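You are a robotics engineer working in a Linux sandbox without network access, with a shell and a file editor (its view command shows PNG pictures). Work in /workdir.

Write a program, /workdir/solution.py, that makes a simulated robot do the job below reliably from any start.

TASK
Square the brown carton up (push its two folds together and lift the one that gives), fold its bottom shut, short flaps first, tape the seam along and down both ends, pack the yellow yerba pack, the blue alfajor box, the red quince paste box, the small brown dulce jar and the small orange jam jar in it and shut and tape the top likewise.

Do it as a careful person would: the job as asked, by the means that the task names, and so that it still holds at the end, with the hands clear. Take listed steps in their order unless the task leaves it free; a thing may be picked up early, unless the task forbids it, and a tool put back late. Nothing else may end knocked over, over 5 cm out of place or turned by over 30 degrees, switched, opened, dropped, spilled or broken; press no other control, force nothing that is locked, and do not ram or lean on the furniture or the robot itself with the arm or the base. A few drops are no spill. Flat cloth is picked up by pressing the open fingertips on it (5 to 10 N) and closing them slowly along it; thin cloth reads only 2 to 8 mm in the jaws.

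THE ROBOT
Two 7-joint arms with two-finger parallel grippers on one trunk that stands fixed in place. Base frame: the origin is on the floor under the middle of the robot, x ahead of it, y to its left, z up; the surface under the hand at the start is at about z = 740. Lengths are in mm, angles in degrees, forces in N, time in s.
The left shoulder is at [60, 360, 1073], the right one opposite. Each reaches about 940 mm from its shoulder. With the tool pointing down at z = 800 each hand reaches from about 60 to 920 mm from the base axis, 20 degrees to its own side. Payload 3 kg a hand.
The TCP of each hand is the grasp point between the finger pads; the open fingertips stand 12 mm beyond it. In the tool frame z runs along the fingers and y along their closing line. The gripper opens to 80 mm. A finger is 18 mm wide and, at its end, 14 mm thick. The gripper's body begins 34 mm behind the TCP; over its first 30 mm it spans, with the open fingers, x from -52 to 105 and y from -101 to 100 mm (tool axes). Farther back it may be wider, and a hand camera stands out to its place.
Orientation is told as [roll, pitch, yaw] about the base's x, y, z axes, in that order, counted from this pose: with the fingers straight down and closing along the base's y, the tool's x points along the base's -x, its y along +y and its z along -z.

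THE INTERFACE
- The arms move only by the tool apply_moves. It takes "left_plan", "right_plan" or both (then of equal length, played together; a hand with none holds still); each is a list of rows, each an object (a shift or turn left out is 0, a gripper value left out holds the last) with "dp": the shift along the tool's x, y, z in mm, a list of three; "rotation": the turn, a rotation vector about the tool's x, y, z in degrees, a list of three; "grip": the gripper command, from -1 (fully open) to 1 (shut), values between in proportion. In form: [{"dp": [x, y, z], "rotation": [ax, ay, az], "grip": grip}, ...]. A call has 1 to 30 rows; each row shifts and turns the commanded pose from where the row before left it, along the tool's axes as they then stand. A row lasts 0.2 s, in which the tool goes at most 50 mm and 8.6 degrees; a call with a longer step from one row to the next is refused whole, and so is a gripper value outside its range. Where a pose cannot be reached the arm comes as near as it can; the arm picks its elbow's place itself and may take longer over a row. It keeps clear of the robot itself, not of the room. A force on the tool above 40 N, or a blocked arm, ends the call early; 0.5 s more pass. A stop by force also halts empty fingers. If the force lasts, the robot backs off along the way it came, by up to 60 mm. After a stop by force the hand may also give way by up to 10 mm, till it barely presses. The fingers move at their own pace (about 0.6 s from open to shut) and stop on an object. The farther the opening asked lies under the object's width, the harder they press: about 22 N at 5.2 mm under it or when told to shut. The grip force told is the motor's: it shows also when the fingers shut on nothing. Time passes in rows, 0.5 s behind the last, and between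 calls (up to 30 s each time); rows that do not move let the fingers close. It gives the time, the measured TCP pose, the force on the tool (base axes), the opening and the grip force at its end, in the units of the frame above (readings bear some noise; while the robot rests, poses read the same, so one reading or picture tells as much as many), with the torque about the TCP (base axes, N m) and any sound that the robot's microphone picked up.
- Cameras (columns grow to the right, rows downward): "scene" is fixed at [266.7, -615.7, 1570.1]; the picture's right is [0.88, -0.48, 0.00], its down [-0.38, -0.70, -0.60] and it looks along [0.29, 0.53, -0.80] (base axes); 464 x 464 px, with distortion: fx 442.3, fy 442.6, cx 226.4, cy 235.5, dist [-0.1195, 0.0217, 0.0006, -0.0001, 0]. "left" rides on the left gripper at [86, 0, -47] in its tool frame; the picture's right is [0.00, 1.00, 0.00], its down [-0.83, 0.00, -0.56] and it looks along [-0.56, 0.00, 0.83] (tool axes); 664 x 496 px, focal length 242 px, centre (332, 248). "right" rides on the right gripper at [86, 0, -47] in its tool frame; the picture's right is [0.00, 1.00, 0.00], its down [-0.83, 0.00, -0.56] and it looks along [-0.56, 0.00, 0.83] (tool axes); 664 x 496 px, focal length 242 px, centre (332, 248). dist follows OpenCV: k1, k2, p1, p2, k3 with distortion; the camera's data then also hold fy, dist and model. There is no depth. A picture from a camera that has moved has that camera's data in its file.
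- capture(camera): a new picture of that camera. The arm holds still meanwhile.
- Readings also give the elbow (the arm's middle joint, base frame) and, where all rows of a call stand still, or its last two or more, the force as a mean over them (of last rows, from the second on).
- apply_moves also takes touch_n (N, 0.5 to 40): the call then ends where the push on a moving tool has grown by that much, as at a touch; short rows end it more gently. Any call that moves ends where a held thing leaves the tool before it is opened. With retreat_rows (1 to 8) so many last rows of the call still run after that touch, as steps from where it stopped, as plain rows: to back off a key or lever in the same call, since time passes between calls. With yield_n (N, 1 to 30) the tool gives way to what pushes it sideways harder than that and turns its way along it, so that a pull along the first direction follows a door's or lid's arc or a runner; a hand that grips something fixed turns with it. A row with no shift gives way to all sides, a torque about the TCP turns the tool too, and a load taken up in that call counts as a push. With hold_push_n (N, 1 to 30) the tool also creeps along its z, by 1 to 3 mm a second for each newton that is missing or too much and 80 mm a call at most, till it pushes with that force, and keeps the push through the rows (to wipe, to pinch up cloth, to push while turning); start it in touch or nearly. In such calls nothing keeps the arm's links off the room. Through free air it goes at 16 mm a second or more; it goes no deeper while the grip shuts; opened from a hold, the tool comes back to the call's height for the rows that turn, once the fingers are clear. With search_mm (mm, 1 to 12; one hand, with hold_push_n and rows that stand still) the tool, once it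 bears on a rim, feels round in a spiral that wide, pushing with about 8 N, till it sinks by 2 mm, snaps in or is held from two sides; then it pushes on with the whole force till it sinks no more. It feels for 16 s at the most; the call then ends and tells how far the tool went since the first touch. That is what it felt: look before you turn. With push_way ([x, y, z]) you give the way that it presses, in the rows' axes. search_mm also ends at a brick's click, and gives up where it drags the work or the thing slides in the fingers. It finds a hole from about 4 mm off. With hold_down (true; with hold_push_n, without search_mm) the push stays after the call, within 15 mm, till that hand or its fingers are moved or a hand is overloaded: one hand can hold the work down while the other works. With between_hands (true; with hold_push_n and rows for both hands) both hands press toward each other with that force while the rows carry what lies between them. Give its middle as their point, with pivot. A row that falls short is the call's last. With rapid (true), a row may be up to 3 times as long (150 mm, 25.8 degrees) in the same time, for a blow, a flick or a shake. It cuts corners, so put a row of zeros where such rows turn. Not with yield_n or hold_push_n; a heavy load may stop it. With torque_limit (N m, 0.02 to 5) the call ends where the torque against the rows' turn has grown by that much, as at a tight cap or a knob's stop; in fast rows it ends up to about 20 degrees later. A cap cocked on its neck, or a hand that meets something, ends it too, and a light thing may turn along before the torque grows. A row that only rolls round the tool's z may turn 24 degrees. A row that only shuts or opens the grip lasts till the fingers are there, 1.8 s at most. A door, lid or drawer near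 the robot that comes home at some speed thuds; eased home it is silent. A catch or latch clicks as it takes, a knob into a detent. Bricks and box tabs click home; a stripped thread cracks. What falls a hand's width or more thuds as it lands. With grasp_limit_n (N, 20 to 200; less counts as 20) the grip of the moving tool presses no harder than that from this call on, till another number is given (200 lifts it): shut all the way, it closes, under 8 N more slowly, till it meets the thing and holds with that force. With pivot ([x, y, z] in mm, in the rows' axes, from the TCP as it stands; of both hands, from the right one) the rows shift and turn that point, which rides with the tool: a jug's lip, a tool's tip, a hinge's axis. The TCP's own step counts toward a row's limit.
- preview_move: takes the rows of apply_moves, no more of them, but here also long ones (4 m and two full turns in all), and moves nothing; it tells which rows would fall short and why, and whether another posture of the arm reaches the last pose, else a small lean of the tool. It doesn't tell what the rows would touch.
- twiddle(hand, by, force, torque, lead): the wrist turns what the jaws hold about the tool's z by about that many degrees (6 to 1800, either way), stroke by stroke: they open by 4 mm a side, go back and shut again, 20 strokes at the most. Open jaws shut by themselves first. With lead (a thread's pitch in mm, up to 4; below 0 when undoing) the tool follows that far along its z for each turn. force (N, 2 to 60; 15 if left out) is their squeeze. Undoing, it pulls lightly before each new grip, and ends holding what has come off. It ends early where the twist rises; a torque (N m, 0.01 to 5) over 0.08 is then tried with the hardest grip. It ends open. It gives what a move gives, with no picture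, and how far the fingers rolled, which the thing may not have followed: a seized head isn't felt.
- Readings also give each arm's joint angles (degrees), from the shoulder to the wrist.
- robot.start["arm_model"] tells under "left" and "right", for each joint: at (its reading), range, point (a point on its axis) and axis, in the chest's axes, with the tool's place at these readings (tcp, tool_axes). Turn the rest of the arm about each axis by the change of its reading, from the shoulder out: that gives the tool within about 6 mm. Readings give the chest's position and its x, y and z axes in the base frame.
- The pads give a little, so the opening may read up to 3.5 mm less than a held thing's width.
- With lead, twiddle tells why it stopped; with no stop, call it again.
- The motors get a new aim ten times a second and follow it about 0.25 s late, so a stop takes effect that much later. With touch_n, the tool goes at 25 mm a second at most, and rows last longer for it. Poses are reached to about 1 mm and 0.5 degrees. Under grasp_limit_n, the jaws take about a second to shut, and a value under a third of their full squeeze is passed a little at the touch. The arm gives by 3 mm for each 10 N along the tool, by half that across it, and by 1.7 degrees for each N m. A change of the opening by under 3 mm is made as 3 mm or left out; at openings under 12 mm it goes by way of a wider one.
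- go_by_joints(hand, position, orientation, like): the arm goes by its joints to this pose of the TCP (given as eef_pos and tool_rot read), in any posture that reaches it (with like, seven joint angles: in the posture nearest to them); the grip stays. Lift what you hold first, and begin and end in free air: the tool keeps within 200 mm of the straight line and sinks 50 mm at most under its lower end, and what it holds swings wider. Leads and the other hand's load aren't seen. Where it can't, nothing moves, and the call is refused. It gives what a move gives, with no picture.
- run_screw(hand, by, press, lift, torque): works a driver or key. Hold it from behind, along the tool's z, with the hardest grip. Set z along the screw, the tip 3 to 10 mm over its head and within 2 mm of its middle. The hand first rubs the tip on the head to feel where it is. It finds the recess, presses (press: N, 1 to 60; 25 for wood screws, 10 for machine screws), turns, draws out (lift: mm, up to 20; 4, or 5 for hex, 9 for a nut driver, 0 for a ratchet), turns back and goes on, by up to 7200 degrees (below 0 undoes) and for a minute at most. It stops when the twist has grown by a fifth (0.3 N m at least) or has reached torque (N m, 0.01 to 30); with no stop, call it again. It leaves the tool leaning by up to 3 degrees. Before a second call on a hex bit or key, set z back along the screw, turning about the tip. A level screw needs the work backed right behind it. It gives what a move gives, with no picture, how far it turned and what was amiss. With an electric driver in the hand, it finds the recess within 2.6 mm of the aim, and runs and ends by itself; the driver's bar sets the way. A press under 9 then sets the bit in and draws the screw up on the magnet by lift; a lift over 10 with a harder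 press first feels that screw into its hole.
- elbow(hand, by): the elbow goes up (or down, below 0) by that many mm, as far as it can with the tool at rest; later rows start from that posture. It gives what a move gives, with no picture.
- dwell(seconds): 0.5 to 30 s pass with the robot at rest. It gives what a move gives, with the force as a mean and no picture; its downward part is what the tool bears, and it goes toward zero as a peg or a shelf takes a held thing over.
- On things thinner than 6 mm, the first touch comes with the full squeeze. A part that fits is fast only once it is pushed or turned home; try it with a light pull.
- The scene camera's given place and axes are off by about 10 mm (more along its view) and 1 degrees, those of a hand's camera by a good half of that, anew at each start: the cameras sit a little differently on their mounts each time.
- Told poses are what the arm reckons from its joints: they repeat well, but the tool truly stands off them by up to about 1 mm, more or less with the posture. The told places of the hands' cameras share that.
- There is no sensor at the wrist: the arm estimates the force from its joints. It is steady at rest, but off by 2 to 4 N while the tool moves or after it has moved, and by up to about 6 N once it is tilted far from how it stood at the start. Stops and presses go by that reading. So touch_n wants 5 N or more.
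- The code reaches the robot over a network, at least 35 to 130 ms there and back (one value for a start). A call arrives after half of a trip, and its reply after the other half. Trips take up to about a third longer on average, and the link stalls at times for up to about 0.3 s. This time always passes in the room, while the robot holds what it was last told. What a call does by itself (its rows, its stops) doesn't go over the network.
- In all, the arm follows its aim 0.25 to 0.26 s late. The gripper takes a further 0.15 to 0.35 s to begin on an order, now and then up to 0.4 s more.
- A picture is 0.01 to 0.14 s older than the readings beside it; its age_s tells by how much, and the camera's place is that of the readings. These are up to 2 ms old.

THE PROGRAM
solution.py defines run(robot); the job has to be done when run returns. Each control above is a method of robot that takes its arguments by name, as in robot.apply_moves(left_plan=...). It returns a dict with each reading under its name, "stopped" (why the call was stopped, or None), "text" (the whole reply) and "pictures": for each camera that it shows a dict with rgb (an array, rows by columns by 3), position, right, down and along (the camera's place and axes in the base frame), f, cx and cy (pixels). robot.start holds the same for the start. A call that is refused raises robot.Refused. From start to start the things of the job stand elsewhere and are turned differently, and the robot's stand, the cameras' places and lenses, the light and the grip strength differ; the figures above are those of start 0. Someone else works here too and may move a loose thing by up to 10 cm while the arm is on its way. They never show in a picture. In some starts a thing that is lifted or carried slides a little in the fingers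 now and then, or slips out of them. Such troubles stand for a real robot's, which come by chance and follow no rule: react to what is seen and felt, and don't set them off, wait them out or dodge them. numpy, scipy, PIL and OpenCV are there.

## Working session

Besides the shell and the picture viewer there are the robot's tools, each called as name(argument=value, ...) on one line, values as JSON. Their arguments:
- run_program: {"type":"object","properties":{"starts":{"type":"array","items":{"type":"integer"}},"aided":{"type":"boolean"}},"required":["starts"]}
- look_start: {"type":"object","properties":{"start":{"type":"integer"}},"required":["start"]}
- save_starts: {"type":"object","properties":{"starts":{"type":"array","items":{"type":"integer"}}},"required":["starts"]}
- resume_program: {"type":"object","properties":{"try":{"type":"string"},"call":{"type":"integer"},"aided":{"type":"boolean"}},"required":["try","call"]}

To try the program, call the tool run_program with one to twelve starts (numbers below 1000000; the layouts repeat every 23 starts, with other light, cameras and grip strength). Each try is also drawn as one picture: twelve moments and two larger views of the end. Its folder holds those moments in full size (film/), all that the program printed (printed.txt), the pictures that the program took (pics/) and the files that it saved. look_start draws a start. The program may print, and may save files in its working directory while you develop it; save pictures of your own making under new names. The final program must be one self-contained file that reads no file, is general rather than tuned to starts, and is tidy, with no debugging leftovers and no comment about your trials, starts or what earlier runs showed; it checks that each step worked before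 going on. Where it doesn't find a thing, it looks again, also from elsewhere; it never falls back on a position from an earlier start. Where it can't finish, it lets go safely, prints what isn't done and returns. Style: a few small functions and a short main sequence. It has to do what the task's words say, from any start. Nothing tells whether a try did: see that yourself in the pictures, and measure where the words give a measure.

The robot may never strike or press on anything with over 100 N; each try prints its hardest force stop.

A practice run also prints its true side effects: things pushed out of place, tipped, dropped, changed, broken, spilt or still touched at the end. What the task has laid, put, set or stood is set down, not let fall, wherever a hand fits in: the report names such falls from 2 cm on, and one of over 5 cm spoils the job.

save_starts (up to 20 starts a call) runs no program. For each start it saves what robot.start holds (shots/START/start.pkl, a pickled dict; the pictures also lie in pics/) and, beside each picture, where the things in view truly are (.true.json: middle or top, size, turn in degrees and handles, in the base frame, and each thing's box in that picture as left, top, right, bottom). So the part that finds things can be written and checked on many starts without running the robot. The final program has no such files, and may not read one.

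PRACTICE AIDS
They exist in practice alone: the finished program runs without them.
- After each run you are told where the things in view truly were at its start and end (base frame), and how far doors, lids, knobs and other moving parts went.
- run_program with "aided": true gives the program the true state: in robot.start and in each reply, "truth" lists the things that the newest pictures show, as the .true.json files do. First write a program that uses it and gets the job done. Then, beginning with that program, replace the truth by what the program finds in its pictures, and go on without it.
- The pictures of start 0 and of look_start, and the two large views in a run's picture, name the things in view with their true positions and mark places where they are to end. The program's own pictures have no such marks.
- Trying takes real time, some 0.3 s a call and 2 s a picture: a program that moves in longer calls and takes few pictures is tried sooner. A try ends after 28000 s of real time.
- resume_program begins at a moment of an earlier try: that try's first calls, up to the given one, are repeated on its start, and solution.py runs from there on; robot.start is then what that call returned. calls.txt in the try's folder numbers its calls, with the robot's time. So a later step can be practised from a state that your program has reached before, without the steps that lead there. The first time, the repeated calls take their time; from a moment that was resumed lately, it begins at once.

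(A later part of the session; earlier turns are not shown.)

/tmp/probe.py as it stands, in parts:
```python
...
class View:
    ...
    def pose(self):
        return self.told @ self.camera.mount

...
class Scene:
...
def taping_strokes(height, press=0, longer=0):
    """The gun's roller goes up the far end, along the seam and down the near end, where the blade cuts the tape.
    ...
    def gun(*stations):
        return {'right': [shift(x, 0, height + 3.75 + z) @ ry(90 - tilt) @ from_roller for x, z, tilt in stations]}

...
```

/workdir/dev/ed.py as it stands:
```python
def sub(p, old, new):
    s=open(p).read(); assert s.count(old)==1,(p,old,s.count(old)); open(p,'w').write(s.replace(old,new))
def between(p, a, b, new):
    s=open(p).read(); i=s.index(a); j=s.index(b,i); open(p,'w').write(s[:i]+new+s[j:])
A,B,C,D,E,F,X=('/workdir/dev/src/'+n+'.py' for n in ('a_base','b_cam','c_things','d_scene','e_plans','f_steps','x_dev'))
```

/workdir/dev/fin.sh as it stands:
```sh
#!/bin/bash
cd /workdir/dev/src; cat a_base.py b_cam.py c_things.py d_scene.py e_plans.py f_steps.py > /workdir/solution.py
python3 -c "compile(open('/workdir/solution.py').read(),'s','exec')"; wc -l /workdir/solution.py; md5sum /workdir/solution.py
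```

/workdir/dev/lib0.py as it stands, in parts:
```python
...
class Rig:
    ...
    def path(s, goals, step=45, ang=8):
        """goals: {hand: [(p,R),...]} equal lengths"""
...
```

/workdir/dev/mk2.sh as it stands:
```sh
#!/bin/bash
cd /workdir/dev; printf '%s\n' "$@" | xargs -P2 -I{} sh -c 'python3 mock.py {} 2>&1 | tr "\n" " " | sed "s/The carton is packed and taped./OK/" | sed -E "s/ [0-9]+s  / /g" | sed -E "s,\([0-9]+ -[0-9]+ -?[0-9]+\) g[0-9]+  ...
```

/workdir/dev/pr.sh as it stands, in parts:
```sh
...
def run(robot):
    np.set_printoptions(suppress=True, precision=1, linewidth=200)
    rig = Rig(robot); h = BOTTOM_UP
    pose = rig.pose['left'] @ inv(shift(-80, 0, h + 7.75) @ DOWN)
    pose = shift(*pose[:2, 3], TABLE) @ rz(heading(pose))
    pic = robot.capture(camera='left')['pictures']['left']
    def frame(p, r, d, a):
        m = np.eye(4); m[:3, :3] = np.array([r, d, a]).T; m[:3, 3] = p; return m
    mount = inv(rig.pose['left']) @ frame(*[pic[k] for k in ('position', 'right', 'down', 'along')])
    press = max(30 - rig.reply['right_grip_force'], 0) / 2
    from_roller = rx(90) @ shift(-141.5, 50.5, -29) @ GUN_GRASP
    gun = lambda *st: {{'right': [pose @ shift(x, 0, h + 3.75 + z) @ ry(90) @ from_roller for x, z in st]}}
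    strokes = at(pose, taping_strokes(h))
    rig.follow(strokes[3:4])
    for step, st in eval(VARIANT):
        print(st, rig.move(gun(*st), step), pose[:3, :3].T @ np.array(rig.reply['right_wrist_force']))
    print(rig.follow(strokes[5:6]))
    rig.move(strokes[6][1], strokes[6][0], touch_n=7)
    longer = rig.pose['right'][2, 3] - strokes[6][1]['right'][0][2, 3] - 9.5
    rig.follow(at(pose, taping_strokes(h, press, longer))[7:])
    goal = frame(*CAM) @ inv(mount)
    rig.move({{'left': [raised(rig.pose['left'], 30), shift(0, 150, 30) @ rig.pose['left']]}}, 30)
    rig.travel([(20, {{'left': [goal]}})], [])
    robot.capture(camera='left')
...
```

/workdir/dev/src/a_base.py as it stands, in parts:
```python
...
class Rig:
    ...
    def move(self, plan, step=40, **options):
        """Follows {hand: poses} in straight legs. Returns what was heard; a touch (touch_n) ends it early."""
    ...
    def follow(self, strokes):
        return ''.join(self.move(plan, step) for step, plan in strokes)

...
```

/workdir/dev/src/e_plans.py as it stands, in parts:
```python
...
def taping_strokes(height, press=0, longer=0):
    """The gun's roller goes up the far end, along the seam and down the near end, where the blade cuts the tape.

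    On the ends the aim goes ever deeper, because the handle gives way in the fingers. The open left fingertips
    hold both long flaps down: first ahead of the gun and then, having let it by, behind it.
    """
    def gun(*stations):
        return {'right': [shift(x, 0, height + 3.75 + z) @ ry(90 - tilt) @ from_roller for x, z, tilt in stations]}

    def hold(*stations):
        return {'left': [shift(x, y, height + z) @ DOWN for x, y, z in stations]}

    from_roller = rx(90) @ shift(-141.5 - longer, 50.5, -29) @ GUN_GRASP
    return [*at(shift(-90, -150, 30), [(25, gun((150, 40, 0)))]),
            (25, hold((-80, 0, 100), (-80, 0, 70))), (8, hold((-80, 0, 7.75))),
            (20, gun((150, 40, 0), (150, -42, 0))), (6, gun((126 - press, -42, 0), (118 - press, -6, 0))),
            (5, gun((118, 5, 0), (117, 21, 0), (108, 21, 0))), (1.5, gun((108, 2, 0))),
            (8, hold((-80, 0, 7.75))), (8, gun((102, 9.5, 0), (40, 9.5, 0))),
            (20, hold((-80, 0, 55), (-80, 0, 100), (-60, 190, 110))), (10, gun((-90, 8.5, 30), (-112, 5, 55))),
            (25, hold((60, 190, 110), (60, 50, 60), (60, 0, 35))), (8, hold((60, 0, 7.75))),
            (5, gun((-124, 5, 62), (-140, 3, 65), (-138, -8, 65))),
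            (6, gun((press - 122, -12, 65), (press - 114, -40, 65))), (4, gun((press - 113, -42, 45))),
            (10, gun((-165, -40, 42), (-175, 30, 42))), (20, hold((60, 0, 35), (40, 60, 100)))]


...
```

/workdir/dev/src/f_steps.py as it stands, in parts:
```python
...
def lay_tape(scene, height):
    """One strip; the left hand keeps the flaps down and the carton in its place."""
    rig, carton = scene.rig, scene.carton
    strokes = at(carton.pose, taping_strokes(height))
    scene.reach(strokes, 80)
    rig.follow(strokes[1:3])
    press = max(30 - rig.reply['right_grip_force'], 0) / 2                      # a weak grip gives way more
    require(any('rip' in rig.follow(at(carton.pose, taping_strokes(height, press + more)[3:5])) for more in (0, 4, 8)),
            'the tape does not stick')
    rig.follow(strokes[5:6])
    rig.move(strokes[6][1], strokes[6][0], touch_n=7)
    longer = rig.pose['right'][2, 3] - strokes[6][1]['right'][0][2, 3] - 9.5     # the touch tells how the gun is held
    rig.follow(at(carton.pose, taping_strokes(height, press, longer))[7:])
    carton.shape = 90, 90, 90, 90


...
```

View /tmp/m.png

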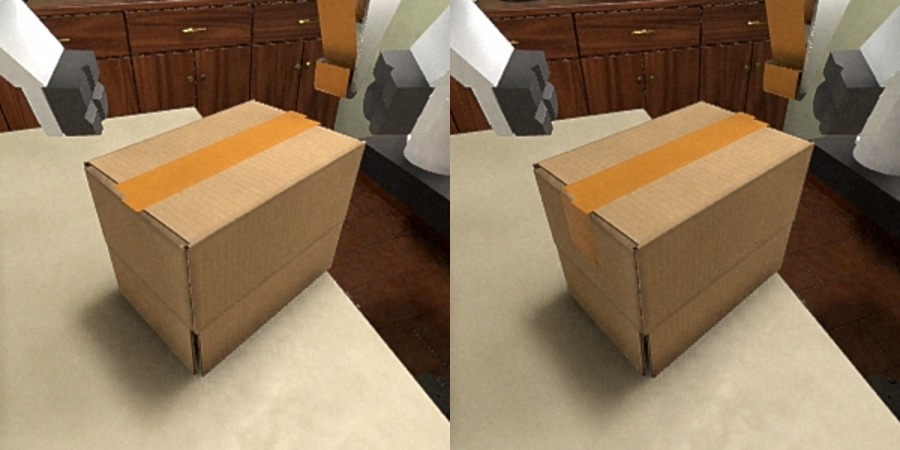

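```bash
cd /workdir/dev; python3 - <<'E'
import sys; sys.path.insert(0,'/workdir/dev')
from ed import *
sub(E, """            (20, gun((150, 40, 0), (150, -42, 0))), (6, gun((126 - press, -42, 0), (118 - press, -6, 0))),
""", """            (20, gun((150, 40, 0), (150, -42, 0))),
            (6, gun((126 - 1.5 * press, -42, 0))), (6, gun((118 - press, -6, 0))),
""")
sub(F, """press + more)[3:5])) for more in (0, 4, 8)),""", """press + more)[3:6])) for more in (0, 7)),""")
sub(F, """    rig.follow(strokes[5:6])
    rig.move(strokes[6][1], strokes[6][0], touch_n=7)
    longer = rig.pose['right'][2, 3] - strokes[6][1]['right'][0][2, 3] - 9.5 """, """    rig.follow(strokes[6:7])
    rig.move(strokes[7][1], strokes[7][0], touch_n=7)
    longer = rig.pose['right'][2, 3] - strokes[7][1]['right'][0][2, 3] - 9.5 """)
sub(F, "taping_strokes(height, press, longer))[7:])", "taping_strokes(height, press, longer))[8:])")
E
grep -n "taping_strokes" src/[a-f]*.py; grep -n "^def timeline" -A16 src/a_base.py; grep -n "^def joined" -A6 src/a_base.py; diff -r bak119 src; cat mk2.sh
```

```text
src/e_plans.py:215:def taping_strokes(height, press=0, longer=0):
src/f_steps.py:112:    tasks = [taping_strokes(height)]
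src/f_steps.py:250:    gun, then = scene.gun, at(scene.carton.pose, taping_strokes(height))
src/f_steps.py:273:    strokes = at(carton.pose, taping_strokes(height))
src/f_steps.py:277:    require(any('rip' in rig.follow(at(carton.pose, taping_strokes(height, press + more)[3:6])) for more in (0, 7)),
src/f_steps.py:282:    rig.follow(at(carton.pose, taping_strokes(height, press, longer))[8:])
225:def timeline(strokes):
226-    """The poses of the hands side by side; a hand that has no part in a stroke waits."""
227-    line = {hand: poses[:1] for hand, poses in joined(strokes).items()}
228-    for _, plan in strokes:
229-        for hand, poses in line.items():
230-            poses += plan.get(hand, poses[-1:] * len(next(iter(plan.values()))))
231-    return refine(line, 60, 12)
232-
233-
234-def rate_courses(hand, courses, poses, blocks):
235-    """For each course of an arm: its margin to joint ends, jerks and obstacles, its awkwardness, and its balls."""
236-    centres, radii = balls(hand, courses)
237-    short = norm(centres[:, :, HAND] - [apply(pose, HAND_BALLS[0, :3]) for pose in poses])
238-    elbow = centres[:, :, ELBOW:ELBOW + 2, 2].mean(2)
239-    jerk = np.abs(np.diff(courses, axis=1, prepend=courses[:, :1])).max(2)
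240-    margins = [np.minimum(courses - LOW, HIGH - courses).min(2), courses[..., 3] - 35, 36 - 0.8 * jerk,
241-               (elbow - 1000) / 4, 40 - 4 * short, 2 * shoulder_gap(centres, radii) - 14,
95:def joined(strokes):
96-    """All poses of the strokes, as one plan."""
97-    plan = {hand: [pose for _, plan in strokes for pose in plan.get(hand, ())] for hand in HANDS}
98-    return {hand: poses for hand, poses in plan.items() if poses}
99-
100-
101-# ---------------------------------------------------------------- the arms
diff -r bak119/e_plans.py src/e_plans.py
230c230,231
<             (20, gun((150, 40, 0), (150, -42, 0))), (6, gun((126 - press, -42, 0), (118 - press, -6, 0))),
---
>             (20, gun((150, 40, 0), (150, -42, 0))),
>             (6, gun((126 - 1.5 * press, -42, 0))), (6, gun((118 - press, -6, 0))),
diff -r bak119/f_steps.py src/f_steps.py
277c277
<     require(any('rip' in rig.follow(at(carton.pose, taping_strokes(height, press + more)[3:5])) for more in (0, 4, 8)),
---
>     require(any('rip' in rig.follow(at(carton.pose, taping_strokes(height, press + more)[3:6])) for more in (0, 7)),
279,282c279,282
<     rig.follow(strokes[5:6])
<     rig.move(strokes[6][1], strokes[6][0], touch_n=7)
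<     longer = rig.pose['right'][2, 3] - strokes[6][1]['right'][0][2, 3] - 9.5     # the touch tells how the gun is held
<     rig.follow(at(carton.pose, taping_strokes(height, press, longer))[7:])
---
>     rig.follow(strokes[6:7])
>     rig.move(strokes[7][1], strokes[7][0], touch_n=7)
>     longer = rig.pose['right'][2, 3] - strokes[7][1]['right'][0][2, 3] - 9.5     # the touch tells how the gun is held
>     rig.follow(at(carton.pose, taping_strokes(height, press, longer))[8:])
#!/bin/bash
cd /workdir/dev; printf '%s\n' "$@" | xargs -P2 -I{} sh -c 'python3 mock.py {} 2>&1 | tr "\n" " " | sed "s/The carton is packed and taped./OK/" | sed -E "s/ [0-9]+s  / /g" | sed -E "s,\([0-9]+ -[0-9]+ -?[0-9]+\) g[0-9]+ m\[[12][0-9]\,[123][0-9]\],,g" | cut -c1-420; echo' | grep --line-buffered .
```

```bash
cd /workdir/dev && ./fin.sh && cp /workdir/solution.py solution_124.py && rm -rf bak124 && cp -r src bak124; awk 'length>120' /workdir/solution.py | wc -l
```

```text
1849 /workdir/solution.py
ee8adbf7451b25bc759ebcfc4b6bd5ca  /workdir/solution.py
0
```

run_program(starts=[6013,6014,6015,6016,6017,6018,6019,6020,6021,6022,6023,6024])

```text
start 6013: the program ran to its end; ended at 1062 s after 664 calls; force stops 0; side effects: none; picture: runs/124_start6013/film.png
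truly, at the start (base frame, mm): yellow yerba pack middle [655.0, 80.0, 775.0], turned 169.0 degrees; brown carton inside top [460.0, -257.0, 823.0], turned -63.0 degrees; blue alfajor box middle [637.0, -10.0, 771.0], turned 169.0 degrees; red quince paste box middle [680.0, 213.0, 767.0], turned 169.0 degrees; small brown dulce jar middle [720.0, 144.0, 779.0], turned 169.0 degrees; small orange jam jar middle [618.0, 164.0, 779.0], turned 169.0 degrees; brown carton back top flap middle [653.0, -337.0, 751.0], turned to 0.0 degrees (shut 90.0, open 0.0); brown carton back wall middle [572.0, -379.0, 751.0], turned to 178.0 degrees (shut 90.0, open 0.0); green parts tray middle [657.0, 93.0, 746.0], turned 169.0 degrees; brown carton back bottom flap middle [491.0, -421.0, 751.0], turned to 0.0 degrees (shut 90.0, open 0.0); brown carton front top flap middle [581.0, -195.0, 742.0], turned to 0.0 degrees (shut 90.0, open 0.0); brown carton left top flap middle [559.0, -161.0, 748.0], turned to 0.0 degrees (shut 90.0, open 0.0); brown carton left wall middle [481.0, -201.0, 748.0], turned to 2.0 degrees (shut 90.0, open 0.0); brown carton front bottom flap middle [418.0, -278.0, 742.0], turned to 0.0 degrees (shut 90.0, open 0.0); carton leaflet middle [916.0, -340.0, 873.0], turned -100.0 degrees; brown carton left bottom flap middle [403.0, -241.0, 748.0], turned to 0.0 degrees (shut 90.0, open 0.0)
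truly, at the end (base frame, mm): brown carton middle [469.0, -184.0, 792.0], turned 36.0 degrees; brown carton left top flap middle [453.0, -295.0, 839.0], turned to 89.8 degrees (shut 90.0, open 0.0); brown carton right top flap middle [587.0, -202.0, 839.0], turned to 89.8 degrees (shut 90.0, open 0.0); brown carton front top flap middle [493.0, -217.0, 843.0], turned to 90.1 degrees (shut 90.0, open 0.0); brown carton back top flap middle [547.0, -280.0, 843.0], turned to 90.1 degrees (shut 90.0, open 0.0); brown carton left wall middle [421.0, -320.0, 792.0], turned to 87.6 degrees (shut 90.0, open 0.0); brown carton right wall middle [619.0, -177.0, 792.0], turned to 87.6 degrees (shut 90.0, open 0.0); brown carton back wall middle [571.0, -313.0, 792.0], turned to 92.4 degrees (shut 90.0, open 0.0); green parts tray middle [657.0, 93.0, 746.0], turned 169.0 degrees; red tape gun middle [576.0, -654.0, 769.0], turned 9.0 degrees
truly, parts that move: brown carton back top flap turns from 90 (shut) to 0 (open) degrees: 0 at the start, -66.2 to 90.1 on the way, 90.1 at the end; brown carton back wall turns from 90 (shut) to 0 (open) degrees: 178 at the start, 45.8 to 178 on the way, 92.4 at the end; brown carton back bottom flap turns from 90 (shut) to 0 (open) degrees: 0 at the start, 0 to 90.2 on the way, 90 at the end; brown carton front top flap turns from 90 (shut) to 0 (open) degrees: 0 at the start, -65.2 to 90.1 on the way, 90.1 at the end; brown carton left top flap turns from 90 (shut) to 0 (open) degrees: 0 at the start, 0 to 98.9 on the way, 89.8 at the end; brown carton left wall turns from 90 (shut) to 0 (open) degrees: 2 at the start, 2 to 134.2 on the way, 87.6 at the end; brown carton front bottom flap turns from 90 (shut) to 0 (open) degrees: 0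 at the start, -0.3 to 90.3 on the way, 90 at the end; brown carton left bottom flap turns from 90 (shut) to 0 (open) degrees: 0 at the start, 0 to 164.9 on the way, 89.7 at the end
The carton is packed and taped.

start 6014: the program ran to its end; ended at 1054 s after 604 calls; force stops 0; side effects: none; picture: runs/124_start6014/film.png
truly, at the start (base frame, mm): brown carton middle [736.0, -260.0, 742.0], turned -91.0 degrees; yellow yerba pack middle [755.0, 106.0, 775.0], turned -8.0 degrees; brown carton inside top [692.0, -259.0, 823.0], turned -91.0 degrees; blue alfajor box middle [767.0, 197.0, 771.0], turned -8.0 degrees; red quince paste box middle [737.0, -28.0, 767.0], turned -8.0 degrees; small brown dulce jar middle [693.0, 38.0, 779.0], turned -8.0 degrees; small orange jam jar middle [796.0, 25.0, 779.0], turned -8.0 degrees; brown carton back bottom flap middle [641.0, -417.0, 751.0], turned to 0.0 degrees (shut 90.0, open 0.0); brown carton front bottom flap middle [645.0, -258.0, 742.0], turned to 0.0 degrees (shut 90.0, open 0.0); brown carton left bottom flap middle [650.0, -218.0, 748.0], turned to 0.0 degrees (shut 90.0, open 0.0); brown carton back wall middle [732.0, -420.0, 751.0], turned to 178.0 degrees (shut 90.0, open 0.0); brown carton left wall middle [737.0, -220.0, 748.0], turned to 2.0 degrees (shut 90.0, open 0.0); brown carton back top flap middle [823.0, -422.0, 751.0], turned to 0.0 degrees (shut 90.0, open 0.0); brown carton front top flap middle [828.0, -262.0, 742.0], turned to 0.0 degrees (shut 90.0, open 0.0); brown carton left top flap middle [825.0, -222.0, 748.0], turned to 0.0 degrees (shut 90.0, open 0.0); green parts tray middle [753.0, 93.0, 746.0], turned -8.0 degrees
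truly, at the end (base frame, mm): brown carton middle [514.0, -137.0, 792.0], turned 29.0 degrees; brown carton left top flap middle [485.0, -245.0, 839.0], turned to 89.7 degrees (shut 90.0, open 0.0); brown carton right top flap middle [629.0, -169.0, 839.0], turned to 89.7 degrees (shut 90.0, open 0.0); brown carton back top flap middle [580.0, -241.0, 843.0], turned to 89.9 degrees (shut 90.0, open 0.0); brown carton front top flap middle [534.0, -173.0, 843.0], turned to 90.0 degrees (shut 90.0, open 0.0); brown carton left wall middle [450.0, -266.0, 792.0], turned to 87.6 degrees (shut 90.0, open 0.0); brown carton right wall middle [664.0, -148.0, 792.0], turned to 87.6 degrees (shut 90.0, open 0.0); brown carton back wall middle [599.0, -277.0, 792.0], turned to 92.4 degrees (shut 90.0, open 0.0); green parts tray middle [753.0, 93.0, 746.0], turned -8.0 degrees; red tape gun middle [659.0, -670.0, 769.0], turned -9.0 degrees
truly, parts that move: brown carton back bottom flap turns from 90 (shut) to 0 (open) degrees: 0 at the start, 0 to 90.2 on the way, 90 at the end; brown carton front bottom flap turns from 90 (shut) to 0 (open) degrees: 0 at the start, 0 to 90.3 on the way, 90 at the end; brown carton left bottom flap turns from 90 (shut) to 0 (open) degrees: 0 at the start, 0 to 164.6 on the way, 89.7 at the end; brown carton back wall turns from 90 (shut) to 0 (open) degrees: 178 at the start, 45.7 to 178 on the way, 92.4 at the end; brown carton left wall turns from 90 (shut) to 0 (open) degrees: 2 at the start, 2 to 134.3 on the way, 87.6 at the end; brown carton back top flap turns from 90 (shut) to 0 (open) degrees: 0 at the start, -65.5 to 89.9 on the way, 89.9 at the end; brown carton front top flap turns from 90 (shut) to 0 (open) degrees: 0 at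 the start, -64.9 to 90 on the way, 90 at the end; brown carton left top flap turns from 90 (shut) to 0 (open) degrees: 0 at the start, 0 to 99.6 on the way, 89.7 at the end
The carton is packed and taped.

start 6015: the program ran to its end; ended at 1087 s after 624 calls; force stops 0; side effects: none; picture: runs/124_start6015/film.png
truly, at the start (base frame, mm): brown carton middle [560.0, -135.0, 742.0], turned -90.0 degrees; yellow yerba pack middle [735.0, 174.0, 775.0], turned 170.0 degrees; brown carton inside top [515.0, -135.0, 823.0], turned -90.0 degrees; blue alfajor box middle [718.0, 84.0, 771.0], turned 170.0 degrees; red quince paste box middle [759.0, 307.0, 767.0], turned 170.0 degrees; small brown dulce jar middle [799.0, 239.0, 779.0], turned 170.0 degrees; small orange jam jar middle [697.0, 257.0, 779.0], turned 170.0 degrees; brown carton back top flap middle [651.0, -295.0, 751.0], turned to 0.0 degrees (shut 90.0, open 0.0); brown carton back wall middle [560.0, -295.0, 751.0], turned to 178.0 degrees (shut 90.0, open 0.0); brown carton back bottom flap middle [469.0, -295.0, 751.0], turned to 0.0 degrees (shut 90.0, open 0.0); brown carton front top flap middle [651.0, -135.0, 742.0], turned to 0.0 degrees (shut 90.0, open 0.0); brown carton left top flap middle [647.0, -95.0, 748.0], turned to 0.0 degrees (shut 90.0, open 0.0); carton leaflet middle [900.0, -205.0, 873.0], turned -90.0 degrees; brown carton left wall middle [560.0, -95.0, 748.0], turned to 2.0 degrees (shut 90.0, open 0.0); red tape gun middle [580.0, -535.0, 769.0], turned 0.0 degrees; green parts tray middle [737.0, 187.0, 746.0], turned 170.0 degrees
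truly, at the end (base frame, mm): brown carton middle [486.0, -85.0, 792.0], turned 35.0 degrees; brown carton right top flap middle [603.0, -106.0, 839.0], turned to 89.7 degrees (shut 90.0, open 0.0); brown carton left top flap middle [468.0, -196.0, 839.0], turned to 89.7 degrees (shut 90.0, open 0.0); brown carton front top flap middle [509.0, -119.0, 843.0], turned to 90.0 degrees (shut 90.0, open 0.0); brown carton back top flap middle [561.0, -183.0, 843.0], turned to 90.0 degrees (shut 90.0, open 0.0); brown carton right wall middle [635.0, -82.0, 792.0], turned to 87.6 degrees (shut 90.0, open 0.0); brown carton left wall middle [435.0, -220.0, 792.0], turned to 87.6 degrees (shut 90.0, open 0.0); brown carton back wall middle [584.0, -216.0, 792.0], turned to 92.4 degrees (shut 90.0, open 0.0); green parts tray middle [737.0, 187.0, 746.0], turned 170.0 degrees; red tape gun middle [578.0, -536.0, 769.0], turned 0.0 degrees
truly, parts that move: brown carton back top flap turns from 90 (shut) to 0 (open) degrees: 0 at the start, -66.2 to 90 on the way, 90 at the end; brown carton back wall turns from 90 (shut) to 0 (open) degrees: 178 at the start, 46.1 to 178 on the way, 92.4 at the end; brown carton back bottom flap turns from 90 (shut) to 0 (open) degrees: 0 at the start, 0 to 90.2 on the way, 90 at the end; brown carton front top flap turns from 90 (shut) to 0 (open) degrees: 0 at the start, -65.6 to 90 on the way, 90 at the end; brown carton left top flap turns from 90 (shut) to 0 (open) degrees: 0 at the start, -0.3 to 98.9 on the way, 89.7 at the end; brown carton left wall turns from 90 (shut) to 0 (open) degrees: 2 at the start, 2 to 133.9 on the way, 87.6 at the end; brown carton front bottom flap turns from 90 (shut) to 0 (open) degrees: 0 at the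 start, 0 to 90.3 on the way, 90 at the end; brown carton right wall turns from 90 (shut) to 0 (open) degrees: 2 at the start, 2 to 90.8 on the way, 87.6 at the end
The carton is packed and taped.

start 6016: the program ran to its end; ended at 1058 s after 609 calls; force stops 0; side effects: none; picture: runs/124_start6016/film.png
truly, at the start (base frame, mm): brown carton middle [645.0, -177.0, 742.0], turned -79.0 degrees; yellow yerba pack middle [752.0, 158.0, 775.0], turned -121.0 degrees; brown carton inside top [601.0, -185.0, 823.0], turned -79.0 degrees; blue alfajor box middle [831.0, 111.0, 771.0], turned -121.0 degrees; red quince paste box middle [636.0, 227.0, 767.0], turned -121.0 degrees; small brown dulce jar middle [714.0, 241.0, 779.0], turned -121.0 degrees; small orange jam jar middle [661.0, 152.0, 779.0], turned -121.0 degrees; brown carton back bottom flap middle [586.0, -351.0, 751.0], turned to 0.0 degrees (shut 90.0, open 0.0); brown carton back wall middle [675.0, -333.0, 751.0], turned to 178.0 degrees (shut 90.0, open 0.0); brown carton front bottom flap middle [555.0, -194.0, 742.0], turned to 0.0 degrees (shut 90.0, open 0.0); brown carton left bottom flap middle [551.0, -154.0, 748.0], turned to 0.0 degrees (shut 90.0, open 0.0); brown carton left wall middle [637.0, -137.0, 748.0], turned to 2.0 degrees (shut 90.0, open 0.0); brown carton back top flap middle [765.0, -316.0, 751.0], turned to 0.0 degrees (shut 90.0, open 0.0); brown carton front top flap middle [734.0, -159.0, 742.0], turned to 0.0 degrees (shut 90.0, open 0.0); brown carton left top flap middle [723.0, -120.0, 748.0], turned to 0.0 degrees (shut 90.0, open 0.0); green parts tray middle [741.0, 165.0, 746.0], turned -121.0 degrees
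truly, at the end (base frame, mm): brown carton middle [539.0, -111.0, 792.0], turned 27.0 degrees; brown carton right top flap middle [652.0, -148.0, 839.0], turned to 89.8 degrees (shut 90.0, open 0.0); brown carton left top flap middle [505.0, -218.0, 839.0], turned to 89.8 degrees (shut 90.0, open 0.0); brown carton front top flap middle [557.0, -148.0, 843.0], turned to 90.1 degrees (shut 90.0, open 0.0); brown carton back top flap middle [600.0, -218.0, 843.0], turned to 90.0 degrees (shut 90.0, open 0.0); brown carton left wall middle [470.0, -238.0, 792.0], turned to 87.6 degrees (shut 90.0, open 0.0); brown carton right wall middle [687.0, -128.0, 792.0], turned to 87.6 degrees (shut 90.0, open 0.0); brown carton back wall middle [618.0, -255.0, 792.0], turned to 92.4 degrees (shut 90.0, open 0.0); green parts tray middle [741.0, 165.0, 746.0], turned -121.0 degrees; red tape gun middle [640.0, -630.0, 769.0], turned 0.0 degrees
truly, parts that move: brown carton back bottom flap turns from 90 (shut) to 0 (open) degrees: 0 at the start, 0 to 90.2 on the way, 90 at the end; brown carton back wall turns from 90 (shut) to 0 (open) degrees: 178 at the start, 45.9 to 178 on the way, 92.4 at the end; brown carton front bottom flap turns from 90 (shut) to 0 (open) degrees: 0 at the start, -0.2 to 90.3 on the way, 90 at the end; brown carton left bottom flap turns from 90 (shut) to 0 (open) degrees: 0 at the start, 0 to 164.7 on the way, 89.7 at the end; brown carton left wall turns from 90 (shut) to 0 (open) degrees: 2 at the start, 2 to 134.1 on the way, 87.6 at the end; brown carton back top flap turns from 90 (shut) to 0 (open) degrees: 0 at the start, -66.8 to 90 on the way, 90 at the end; brown carton front top flap turns from 90 (shut) to 0 (open) degrees: 0 at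 the start, -65.5 to 90.2 on the way, 90.1 at the end; brown carton left top flap turns from 90 (shut) to 0 (open) degrees: 0 at the start, -0.1 to 99.2 on the way, 89.8 at the end
The carton is packed and taped.

start 6017: the program ran to its end; ended at 1099 s after 645 calls; force stops 0; side effects: none; picture: runs/124_start6017/film.png
truly, at the start (base frame, mm): brown carton middle [587.0, -199.0, 742.0], turned -96.0 degrees; yellow yerba pack middle [553.0, 86.0, 775.0], turned -77.0 degrees; brown carton inside top [542.0, -195.0, 823.0], turned -96.0 degrees; blue alfajor box middle [643.0, 107.0, 771.0], turned -77.0 degrees; red quince paste box middle [421.0, 56.0, 767.0], turned -77.0 degrees; small brown dulce jar middle [468.0, 120.0, 779.0], turned -77.0 degrees; small orange jam jar middle [491.0, 19.0, 779.0], turned -77.0 degrees; brown carton back wall middle [570.0, -358.0, 751.0], turned to 178.0 degrees (shut 90.0, open 0.0); brown carton back top flap middle [661.0, -368.0, 751.0], turned to 0.0 degrees (shut 90.0, open 0.0); brown carton back bottom flap middle [479.0, -349.0, 751.0], turned to 0.0 degrees (shut 90.0, open 0.0); brown carton front top flap middle [677.0, -209.0, 742.0], turned to 0.0 degrees (shut 90.0, open 0.0); brown carton left wall middle [591.0, -159.0, 748.0], turned to 2.0 degrees (shut 90.0, open 0.0); brown carton front bottom flap middle [496.0, -190.0, 742.0], turned to 0.0 degrees (shut 90.0, open 0.0); brown carton left top flap middle [678.0, -168.0, 748.0], turned to 0.0 degrees (shut 90.0, open 0.0); brown carton left bottom flap middle [504.0, -151.0, 748.0], turned to 0.0 degrees (shut 90.0, open 0.0); green parts tray middle [540.0, 83.0, 746.0], turned -77.0 degrees
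truly, at the end (base frame, mm): brown carton middle [522.0, -141.0, 792.0], turned 27.0 degrees; brown carton right top flap middle [635.0, -176.0, 839.0], turned to 89.8 degrees (shut 90.0, open 0.0); brown carton left top flap middle [489.0, -248.0, 839.0], turned to 89.8 degrees (shut 90.0, open 0.0); brown carton front top flap middle [540.0, -177.0, 843.0], turned to 90.1 degrees (shut 90.0, open 0.0); brown carton back top flap middle [584.0, -247.0, 843.0], turned to 90.1 degrees (shut 90.0, open 0.0); brown carton right wall middle [670.0, -156.0, 792.0], turned to 87.7 degrees (shut 90.0, open 0.0); brown carton left wall middle [454.0, -268.0, 792.0], turned to 87.7 degrees (shut 90.0, open 0.0); brown carton back wall middle [602.0, -283.0, 792.0], turned to 92.3 degrees (shut 90.0, open 0.0); green parts tray middle [540.0, 83.0, 746.0], turned -77.0 degrees; red tape gun middle [552.0, -623.0, 769.0], turned 20.0 degrees; carton leaflet middle [874.0, -201.0, 873.0], turned -90.0 degrees
truly, parts that move: brown carton back wall turns from 90 (shut) to 0 (open) degrees: 178 at the start, 46 to 178 on the way, 92.3 at the end; brown carton back top flap turns from 90 (shut) to 0 (open) degrees: 0 at the start, -66.4 to 90.1 on the way, 90.1 at the end; brown carton back bottom flap turns from 90 (shut) to 0 (open) degrees: 0 at the start, 0 to 90.2 on the way, 90 at the end; brown carton front top flap turns from 90 (shut) to 0 (open) degrees: 0 at the start, -64.9 to 90.1 on the way, 90.1 at the end; brown carton left wall turns from 90 (shut) to 0 (open) degrees: 2 at the start, 2 to 134 on the way, 87.7 at the end; brown carton front bottom flap turns from 90 (shut) to 0 (open) degrees: 0 at the start, -0.1 to 90.3 on the way, 90 at the end; brown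 carton left top flap turns from 90 (shut) to 0 (open) degrees: 0 at the start, 0 to 99.4 on the way, 89.8 at the end; brown carton left bottom flap turns from 90 (shut) to 0 (open) degrees: 0 at the start, 0 to 164.9 on the way, 89.7 at the end
The carton is packed and taped.

start 6018: the program ran to its end; ended at 418 s after 312 calls; force stops 1, the hardest at 40 N; side effects: none; picture: runs/124_start6018/film.png
truly, at the start (base frame, mm): brown carton middle [577.0, -167.0, 742.0], turned -92.0 degrees; yellow yerba pack middle [550.0, 122.0, 775.0], turned 83.0 degrees; brown carton inside top [532.0, -165.0, 823.0], turned -92.0 degrees; blue alfajor box middle [459.0, 133.0, 771.0], turned 83.0 degrees; red quince paste box middle [684.0, 106.0, 767.0], turned 83.0 degrees; small brown dulce jar middle [618.0, 61.0, 779.0], turned 83.0 degrees; small orange jam jar middle [631.0, 165.0, 779.0], turned 83.0 degrees; brown carton back wall middle [572.0, -326.0, 751.0], turned to 178.0 degrees (shut 90.0, open 0.0); brown carton back top flap middle [664.0, -329.0, 751.0], turned to 0.0 degrees (shut 90.0, open 0.0); brown carton back bottom flap middle [481.0, -324.0, 751.0], turned to 0.0 degrees (shut 90.0, open 0.0); brown carton front top flap middle [668.0, -169.0, 742.0], turned to 0.0 degrees (shut 90.0, open 0.0); brown carton left wall middle [578.0, -126.0, 748.0], turned to 2.0 degrees (shut 90.0, open 0.0); brown carton left top flap middle [665.0, -129.0, 748.0], turned to 0.0 degrees (shut 90.0, open 0.0); carton leaflet middle [865.0, -348.0, 873.0], turned -100.0 degrees; brown carton front bottom flap middle [485.0, -164.0, 742.0], turned to 0.0 degrees (shut 90.0, open 0.0); brown carton left bottom flap middle [490.0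, -124.0, 748.0], turned to 0.0 degrees (shut 90.0, open 0.0)
truly, at the end (base frame, mm): brown carton middle [563.0, -353.0, 742.0], turned -109.0 degrees; yellow yerba pack middle [550.0, 122.0, 775.0], turned 83.0 degrees; brown carton inside top [521.0, -338.0, 824.0], turned -109.0 degrees; blue alfajor box middle [459.0, 133.0, 771.0], turned 83.0 degrees; red quince paste box middle [684.0, 106.0, 767.0], turned 83.0 degrees; small brown dulce jar middle [618.0, 61.0, 779.0], turned 83.0 degrees; small orange jam jar middle [631.0, 165.0, 779.0], turned 83.0 degrees; brown carton back wall middle [523.0, -468.0, 848.0], turned to 140.1 degrees (shut 90.0, open 0.0); brown carton back bottom flap middle [437.0, -439.0, 848.0], turned to 0.1 degrees (shut 90.0, open 0.0); brown carton left wall middle [582.0, -296.0, 797.0], turned to 39.9 degrees (shut 90.0, open 0.0); brown carton back top flap middle [609.0, -498.0, 848.0], turned to 0.1 degrees (shut 90.0, open 0.0); brown carton right wall middle [503.0, -525.0, 794.0], turned to 39.9 degrees (shut 90.0, open 0.0); brown carton left top flap middle [665.0, -324.0, 797.0], turned to -0.0 degrees (shut 90.0, open 0.0); brown carton left bottom flap middle [500.0, -268.0, 797.0], turned to -0.0 degrees (shut 90.0, open 0.0); brown carton right bottom flap middle [421.0, -497.0, 793.0], turned to -0.0 degrees (shut 90.0, open 0.0); brown carton right top flap middle [586.0, -553.0, 794.0], turned to 1.6 degrees (shut 90.0, open 0.0)
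truly, parts that move: brown carton back wall turns from 90 (shut) to 0 (open) degrees: 178 at the start, 83.5 to 178 on the way, 140.1 at the end; brown carton back top flap turns from 90 (shut) to 0 (open) degrees: 0 at the start, 0 to 0.1 on the way, 0.1 at the end; brown carton back bottom flap turns from 90 (shut) to 0 (open) degrees: 0 at the start, 0 to 0.1 on the way, 0.1 at the end; brown carton front top flap turns from 90 (shut) to 0 (open) degrees: 0 at the start, 0 to 0.1 on the way, 0.1 at the end; brown carton left wall turns from 90 (shut) to 0 (open) degrees: 2 at the start, 2 to 96.5 on the way, 39.9 at the end; brown carton left top flap turns from 90 (shut) to 0 (open) degrees: 0 at the start, 0 to 0 on the way, -0 at the end; brown carton front bottom flap turns from 90 (shut) to 0 (open) degrees: 0 at the start, 0 to 0.1 on the way, 0.1 at the end; brown carton left bottom flap turns from 90 (shut) to 0 (open) degrees: 0 at the start, 0 to 0 on the way, -0 at the end
Trying to square the carton: stopped in row 2 (right hand): the force on the tool passed its limit at 40 N (the readings are from after the stop); the commanded pose is now the measured one.
Trying to square the carton: the carton has not stayed square.
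Trying to square the carton: the carton has not stayed square.
Trying to square the carton: the carton has not stayed square.
Trying to square the carton: a place is out of reach.
Trying to square the carton: a place is out of reach.
Trying to square the carton: a place is out of reach.
Not done: square the carton, stand it bottom up, fold the short bottom flaps, slide it round, fold the long bottom flaps, tape the bottom, set it straight, turn it upright, slide it into reach, open the top, pack the yerba pack, pack the alfajor box, pack the quince box, pack the dulce jar, pack the jam jar, shut the top, tape the top

start 6019: the program ran to its end; ended at 1090 s after 670 calls; force stops 0; side effects: none; picture: runs/124_start6019/film.png
truly, at the start (base frame, mm): brown carton middle [663.0, -274.0, 742.0], turned -64.0 degrees; yellow yerba pack middle [664.0, 43.0, 775.0], turned 180.0 degrees; brown carton inside top [623.0, -293.0, 823.0], turned -64.0 degrees; blue alfajor box middle [664.0, -49.0, 771.0], turned 180.0 degrees; red quince paste box middle [664.0, 178.0, 767.0], turned 180.0 degrees; small brown dulce jar middle [716.0, 118.0, 779.0], turned 180.0 degrees; small orange jam jar middle [612.0, 118.0, 779.0], turned 180.0 degrees; brown carton left bottom flap middle [567.0, -276.0, 748.0], turned to 0.0 degrees (shut 90.0, open 0.0); brown carton front bottom flap middle [581.0, -314.0, 742.0], turned to 0.0 degrees (shut 90.0, open 0.0); brown carton left wall middle [646.0, -238.0, 748.0], turned to 2.0 degrees (shut 90.0, open 0.0); brown carton back bottom flap middle [651.0, -458.0, 751.0], turned to 0.0 degrees (shut 90.0, open 0.0); brown carton back wall middle [733.0, -418.0, 751.0], turned to 178.0 degrees (shut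 90.0, open 0.0); brown carton left top flap middle [724.0, -200.0, 748.0], turned to 0.0 degrees (shut 90.0, open 0.0); brown carton front top flap middle [745.0, -234.0, 742.0], turned to 0.0 degrees (shut 90.0, open 0.0); brown carton back top flap middle [815.0, -378.0, 751.0], turned to 0.0 degrees (shut 90.0, open 0.0); green parts tray middle [664.0, 56.0, 746.0], turned 180.0 degrees
truly, at the end (base frame, mm): brown carton middle [503.0, -169.0, 792.0], turned 28.0 degrees; brown carton right top flap middle [617.0, -202.0, 839.0], turned to 89.8 degrees (shut 90.0, open 0.0); brown carton left top flap middle [472.0, -277.0, 839.0], turned to 89.8 degrees (shut 90.0, open 0.0); brown carton front top flap middle [522.0, -205.0, 843.0], turned to 90.1 degrees (shut 90.0, open 0.0); brown carton back top flap middle [567.0, -274.0, 843.0], turned to 90.0 degrees (shut 90.0, open 0.0); brown carton left wall middle [438.0, -298.0, 792.0], turned to 87.6 degrees (shut 90.0, open 0.0); brown carton right wall middle [652.0, -182.0, 792.0], turned to 87.6 degrees (shut 90.0, open 0.0); brown carton back wall middle [586.0, -310.0, 792.0], turned to 92.4 degrees (shut 90.0, open 0.0); green parts tray middle [664.0, 56.0, 746.0], turned 180.0 degrees; red tape gun middle [679.0, -644.0, 769.0], turned 8.0 degrees
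truly, parts that move: brown carton left bottom flap turns from 90 (shut) to 0 (open) degrees: 0 at the start, 0 to 164.8 on the way, 89.7 at the end; brown carton front bottom flap turns from 90 (shut) to 0 (open) degrees: 0 at the start, -0.1 to 90.3 on the way, 90 at the end; brown carton left wall turns from 90 (shut) to 0 (open) degrees: 2 at the start, 2 to 134.4 on the way, 87.6 at the end; brown carton back bottom flap turns from 90 (shut) to 0 (open) degrees: 0 at the start, 0 to 90.2 on the way, 90 at the end; brown carton back wall turns from 90 (shut) to 0 (open) degrees: 178 at the start, 45.6 to 178 on the way, 92.4 at the end; brown carton left top flap turns from 90 (shut) to 0 (open) degrees: 0 at the start, -0.8 to 99.4 on the way, 89.8 at the end; brown carton front top flap turns from 90 (shut) to 0 (open) degrees: 0 at the start, -64.9 to 90.1 on the way, 90.1 at the end; brown carton back top flap turns from 90 (shut) to 0 (open) degrees: 0 at the start, -66.4 to 90 on the way, 90 at the end
The carton is packed and taped.

start 6020: the program ran to its end; ended at 1171 s after 702 calls; force stops 0; side effects: none; picture: runs/124_start6020/film.png
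truly, at the start (base frame, mm): brown carton middle [474.0, -175.0, 742.0], turned -94.0 degrees; yellow yerba pack middle [486.0, 148.0, 775.0], turned 109.0 degrees; brown carton inside top [429.0, -172.0, 823.0], turned -94.0 degrees; blue alfajor box middle [399.0, 118.0, 771.0], turned 109.0 degrees; red quince paste box middle [614.0, 192.0, 767.0], turned 109.0 degrees; small brown dulce jar middle [574.0, 123.0, 779.0], turned 109.0 degrees; small orange jam jar middle [540.0, 222.0, 779.0], turned 109.0 degrees; brown carton back wall middle [464.0, -335.0, 751.0], turned to 178.0 degrees (shut 90.0, open 0.0); carton leaflet middle [724.0, -236.0, 873.0], turned -89.0 degrees; brown carton back top flap middle [555.0, -340.0, 751.0], turned to 0.0 degrees (shut 90.0, open 0.0); brown carton left wall middle [477.0, -135.0, 748.0], turned to 2.0 degrees (shut 90.0, open 0.0); brown carton front top flap middle [565.0, -181.0, 742.0], turned to 0.0 degrees (shut 90.0, open 0.0); brown carton left top flap middle [564.0, -141.0, 748.0], turned to 0.0 degrees (shut 90.0, open 0.0); brown carton back bottom flap middle [372.0, -329.0, 751.0], turned to 0.0 degrees (shut 90.0, open 0.0); brown carton front bottom flap middle [383.0, -169.0, 742.0], turned to 0.0 degrees (shut 90.0, open 0.0); brown carton left bottom flap middle [389.0, -129.0, 748.0], turned to 0.0 degrees (shut 90.0, open 0.0)
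truly, at the end (base frame, mm): brown carton middle [382.0, -90.0, 792.0], turned 50.0 degrees; brown carton left top flap middle [394.0, -201.0, 839.0], turned to 90.0 degrees (shut 90.0, open 0.0); brown carton right top flap middle [500.0, -78.0, 839.0], turned to 90.0 degrees (shut 90.0, open 0.0); brown carton left wall middle [369.0, -233.0, 792.0], turned to 87.6 degrees (shut 90.0, open 0.0); brown carton right wall middle [525.0, -46.0, 792.0], turned to 87.6 degrees (shut 90.0, open 0.0); brown carton back top flap middle [480.0, -163.0, 843.0], turned to 90.2 degrees (shut 90.0, open 0.0); brown carton front top flap middle [413.0, -116.0, 843.0], turned to 90.3 degrees (shut 90.0, open 0.0); green parts tray middle [499.0, 152.0, 746.0], turned 109.0 degrees; brown carton back wall middle [512.0, -189.0, 792.0], turned to 92.4 degrees (shut 90.0, open 0.0); red tape gun middle [405.0, -554.0, 769.0], turned -17.0 degrees; carton leaflet middle [724.0, -236.0, 873.0], turned -89.0 degrees
truly, parts that move: brown carton back wall turns from 90 (shut) to 0 (open) degrees: 178 at the start, 45.8 to 178 on the way, 92.4 at the end; brown carton back top flap turns from 90 (shut) to 0 (open) degrees: 0 at the start, -67.3 to 90.2 on the way, 90.2 at the end; brown carton left wall turns from 90 (shut) to 0 (open) degrees: 2 at the start, 2 to 134.2 on the way, 87.6 at the end; brown carton front top flap turns from 90 (shut) to 0 (open) degrees: 0 at the start, -65.9 to 90.3 on the way, 90.3 at the end; brown carton left top flap turns from 90 (shut) to 0 (open) degrees: 0 at the start, 0 to 98.9 on the way, 90 at the end; brown carton back bottom flap turns from 90 (shut) to 0 (open) degrees: 0 at the start, 0 to 90.3 on the way, 90 at the end; brown carton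 front bottom flap turns from 90 (shut) to 0 (open) degrees: 0 at the start, 0 to 90.3 on the way, 90 at the end; brown carton left bottom flap turns from 90 (shut) to 0 (open) degrees: 0 at the start, 0 to 167.6 on the way, 89.7 at the end
The carton is packed and taped.

start 6021: the program ran to its end; ended at 1259 s after 766 calls; force stops 0; side effects: none; picture: runs/124_start6021/film.png
truly, at the start (base frame, mm): brown carton middle [564.0, -245.0, 742.0], turned -81.0 degrees; yellow yerba pack middle [733.0, 24.0, 775.0], turned 90.0 degrees; brown carton inside top [519.0, -252.0, 823.0], turned -81.0 degrees; blue alfajor box middle [641.0, 24.0, 771.0], turned 90.0 degrees; red quince paste box middle [868.0, 23.0, 767.0], turned 90.0 degrees; small brown dulce jar middle [808.0, -28.0, 779.0], turned 90.0 degrees; small orange jam jar middle [808.0, 76.0, 779.0], turned 90.0 degrees; brown carton left bottom flap middle [471.0, -219.0, 748.0], turned to 0.0 degrees (shut 90.0, open 0.0); brown carton front bottom flap middle [473.0, -259.0, 742.0], turned to 0.0 degrees (shut 90.0, open 0.0); brown carton left wall middle [557.0, -205.0, 748.0], turned to 2.0 degrees (shut 90.0, open 0.0); brown carton back bottom flap middle [498.0, -417.0, 751.0], turned to 0.0 degrees (shut 90.0, open 0.0); brown carton back wall middle [588.0, -403.0, 751.0], turned to 178.0 degrees (shut 90.0, open 0.0); brown carton left top flap middle [644.0, -192.0, 748.0], turned to 0.0 degrees (shut 90.0, open 0.0); brown carton front top flap middle [654.0, -231.0, 742.0], turned to 0.0 degrees (shut 90.0, open 0.0); green parts tray middle [746.0, 24.0, 746.0], turned 90.0 degrees; brown carton back top flap middle [678.0, -389.0, 751.0], turned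 to 0.0 degrees (shut 90.0, open 0.0)
truly, at the end (base frame, mm): brown carton middle [501.0, -158.0, 792.0], turned 28.0 degrees; brown carton right top flap middle [614.0, -192.0, 839.0], turned to 89.7 degrees (shut 90.0, open 0.0); brown carton left top flap middle [470.0, -266.0, 839.0], turned to 89.7 degrees (shut 90.0, open 0.0); brown carton front top flap middle [520.0, -194.0, 843.0], turned to 90.0 degrees (shut 90.0, open 0.0); brown carton back top flap middle [564.0, -263.0, 843.0], turned to 90.0 degrees (shut 90.0, open 0.0); brown carton left wall middle [435.0, -286.0, 792.0], turned to 87.6 degrees (shut 90.0, open 0.0); brown carton right wall middle [649.0, -171.0, 792.0], turned to 87.6 degrees (shut 90.0, open 0.0); brown carton back wall middle [583.0, -299.0, 792.0], turned to 92.4 degrees (shut 90.0, open 0.0); green parts tray middle [746.0, 24.0, 746.0], turned 90.0 degrees; red tape gun middle [578.0, -717.0, 769.0], turned 1.0 degrees
truly, parts that move: brown carton left bottom flap turns from 90 (shut) to 0 (open) degrees: 0 at the start, 0 to 164.8 on the way, 89.7 at the end; brown carton front bottom flap turns from 90 (shut) to 0 (open) degrees: 0 at the start, 0 to 90.3 on the way, 90 at the end; brown carton left wall turns from 90 (shut) to 0 (open) degrees: 2 at the start, 2 to 134.2 on the way, 87.6 at the end; brown carton back bottom flap turns from 90 (shut) to 0 (open) degrees: 0 at the start, 0 to 90.2 on the way, 90 at the end; brown carton back wall turns from 90 (shut) to 0 (open) degrees: 178 at the start, 45.8 to 178 on the way, 92.4 at the end; brown carton left top flap turns from 90 (shut) to 0 (open) degrees: 0 at the start, -1.1 to 99.3 on the way, 89.7 at the end; brown carton front top flap turns from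 90 (shut) to 0 (open) degrees: 0 at the start, -63.9 to 90.1 on the way, 90 at the end; brown carton back top flap turns from 90 (shut) to 0 (open) degrees: 0 at the start, -67 to 90 on the way, 90 at the end
Trying to tape the bottom: stopped in row 7 (right hand): the held thing left the tool; the commanded pose is now the measured one.
The carton is packed and taped.

start 6022: the program ran to its end; ended at 1032 s after 633 calls; force stops 0; side effects: none; picture: runs/124_start6022/film.png
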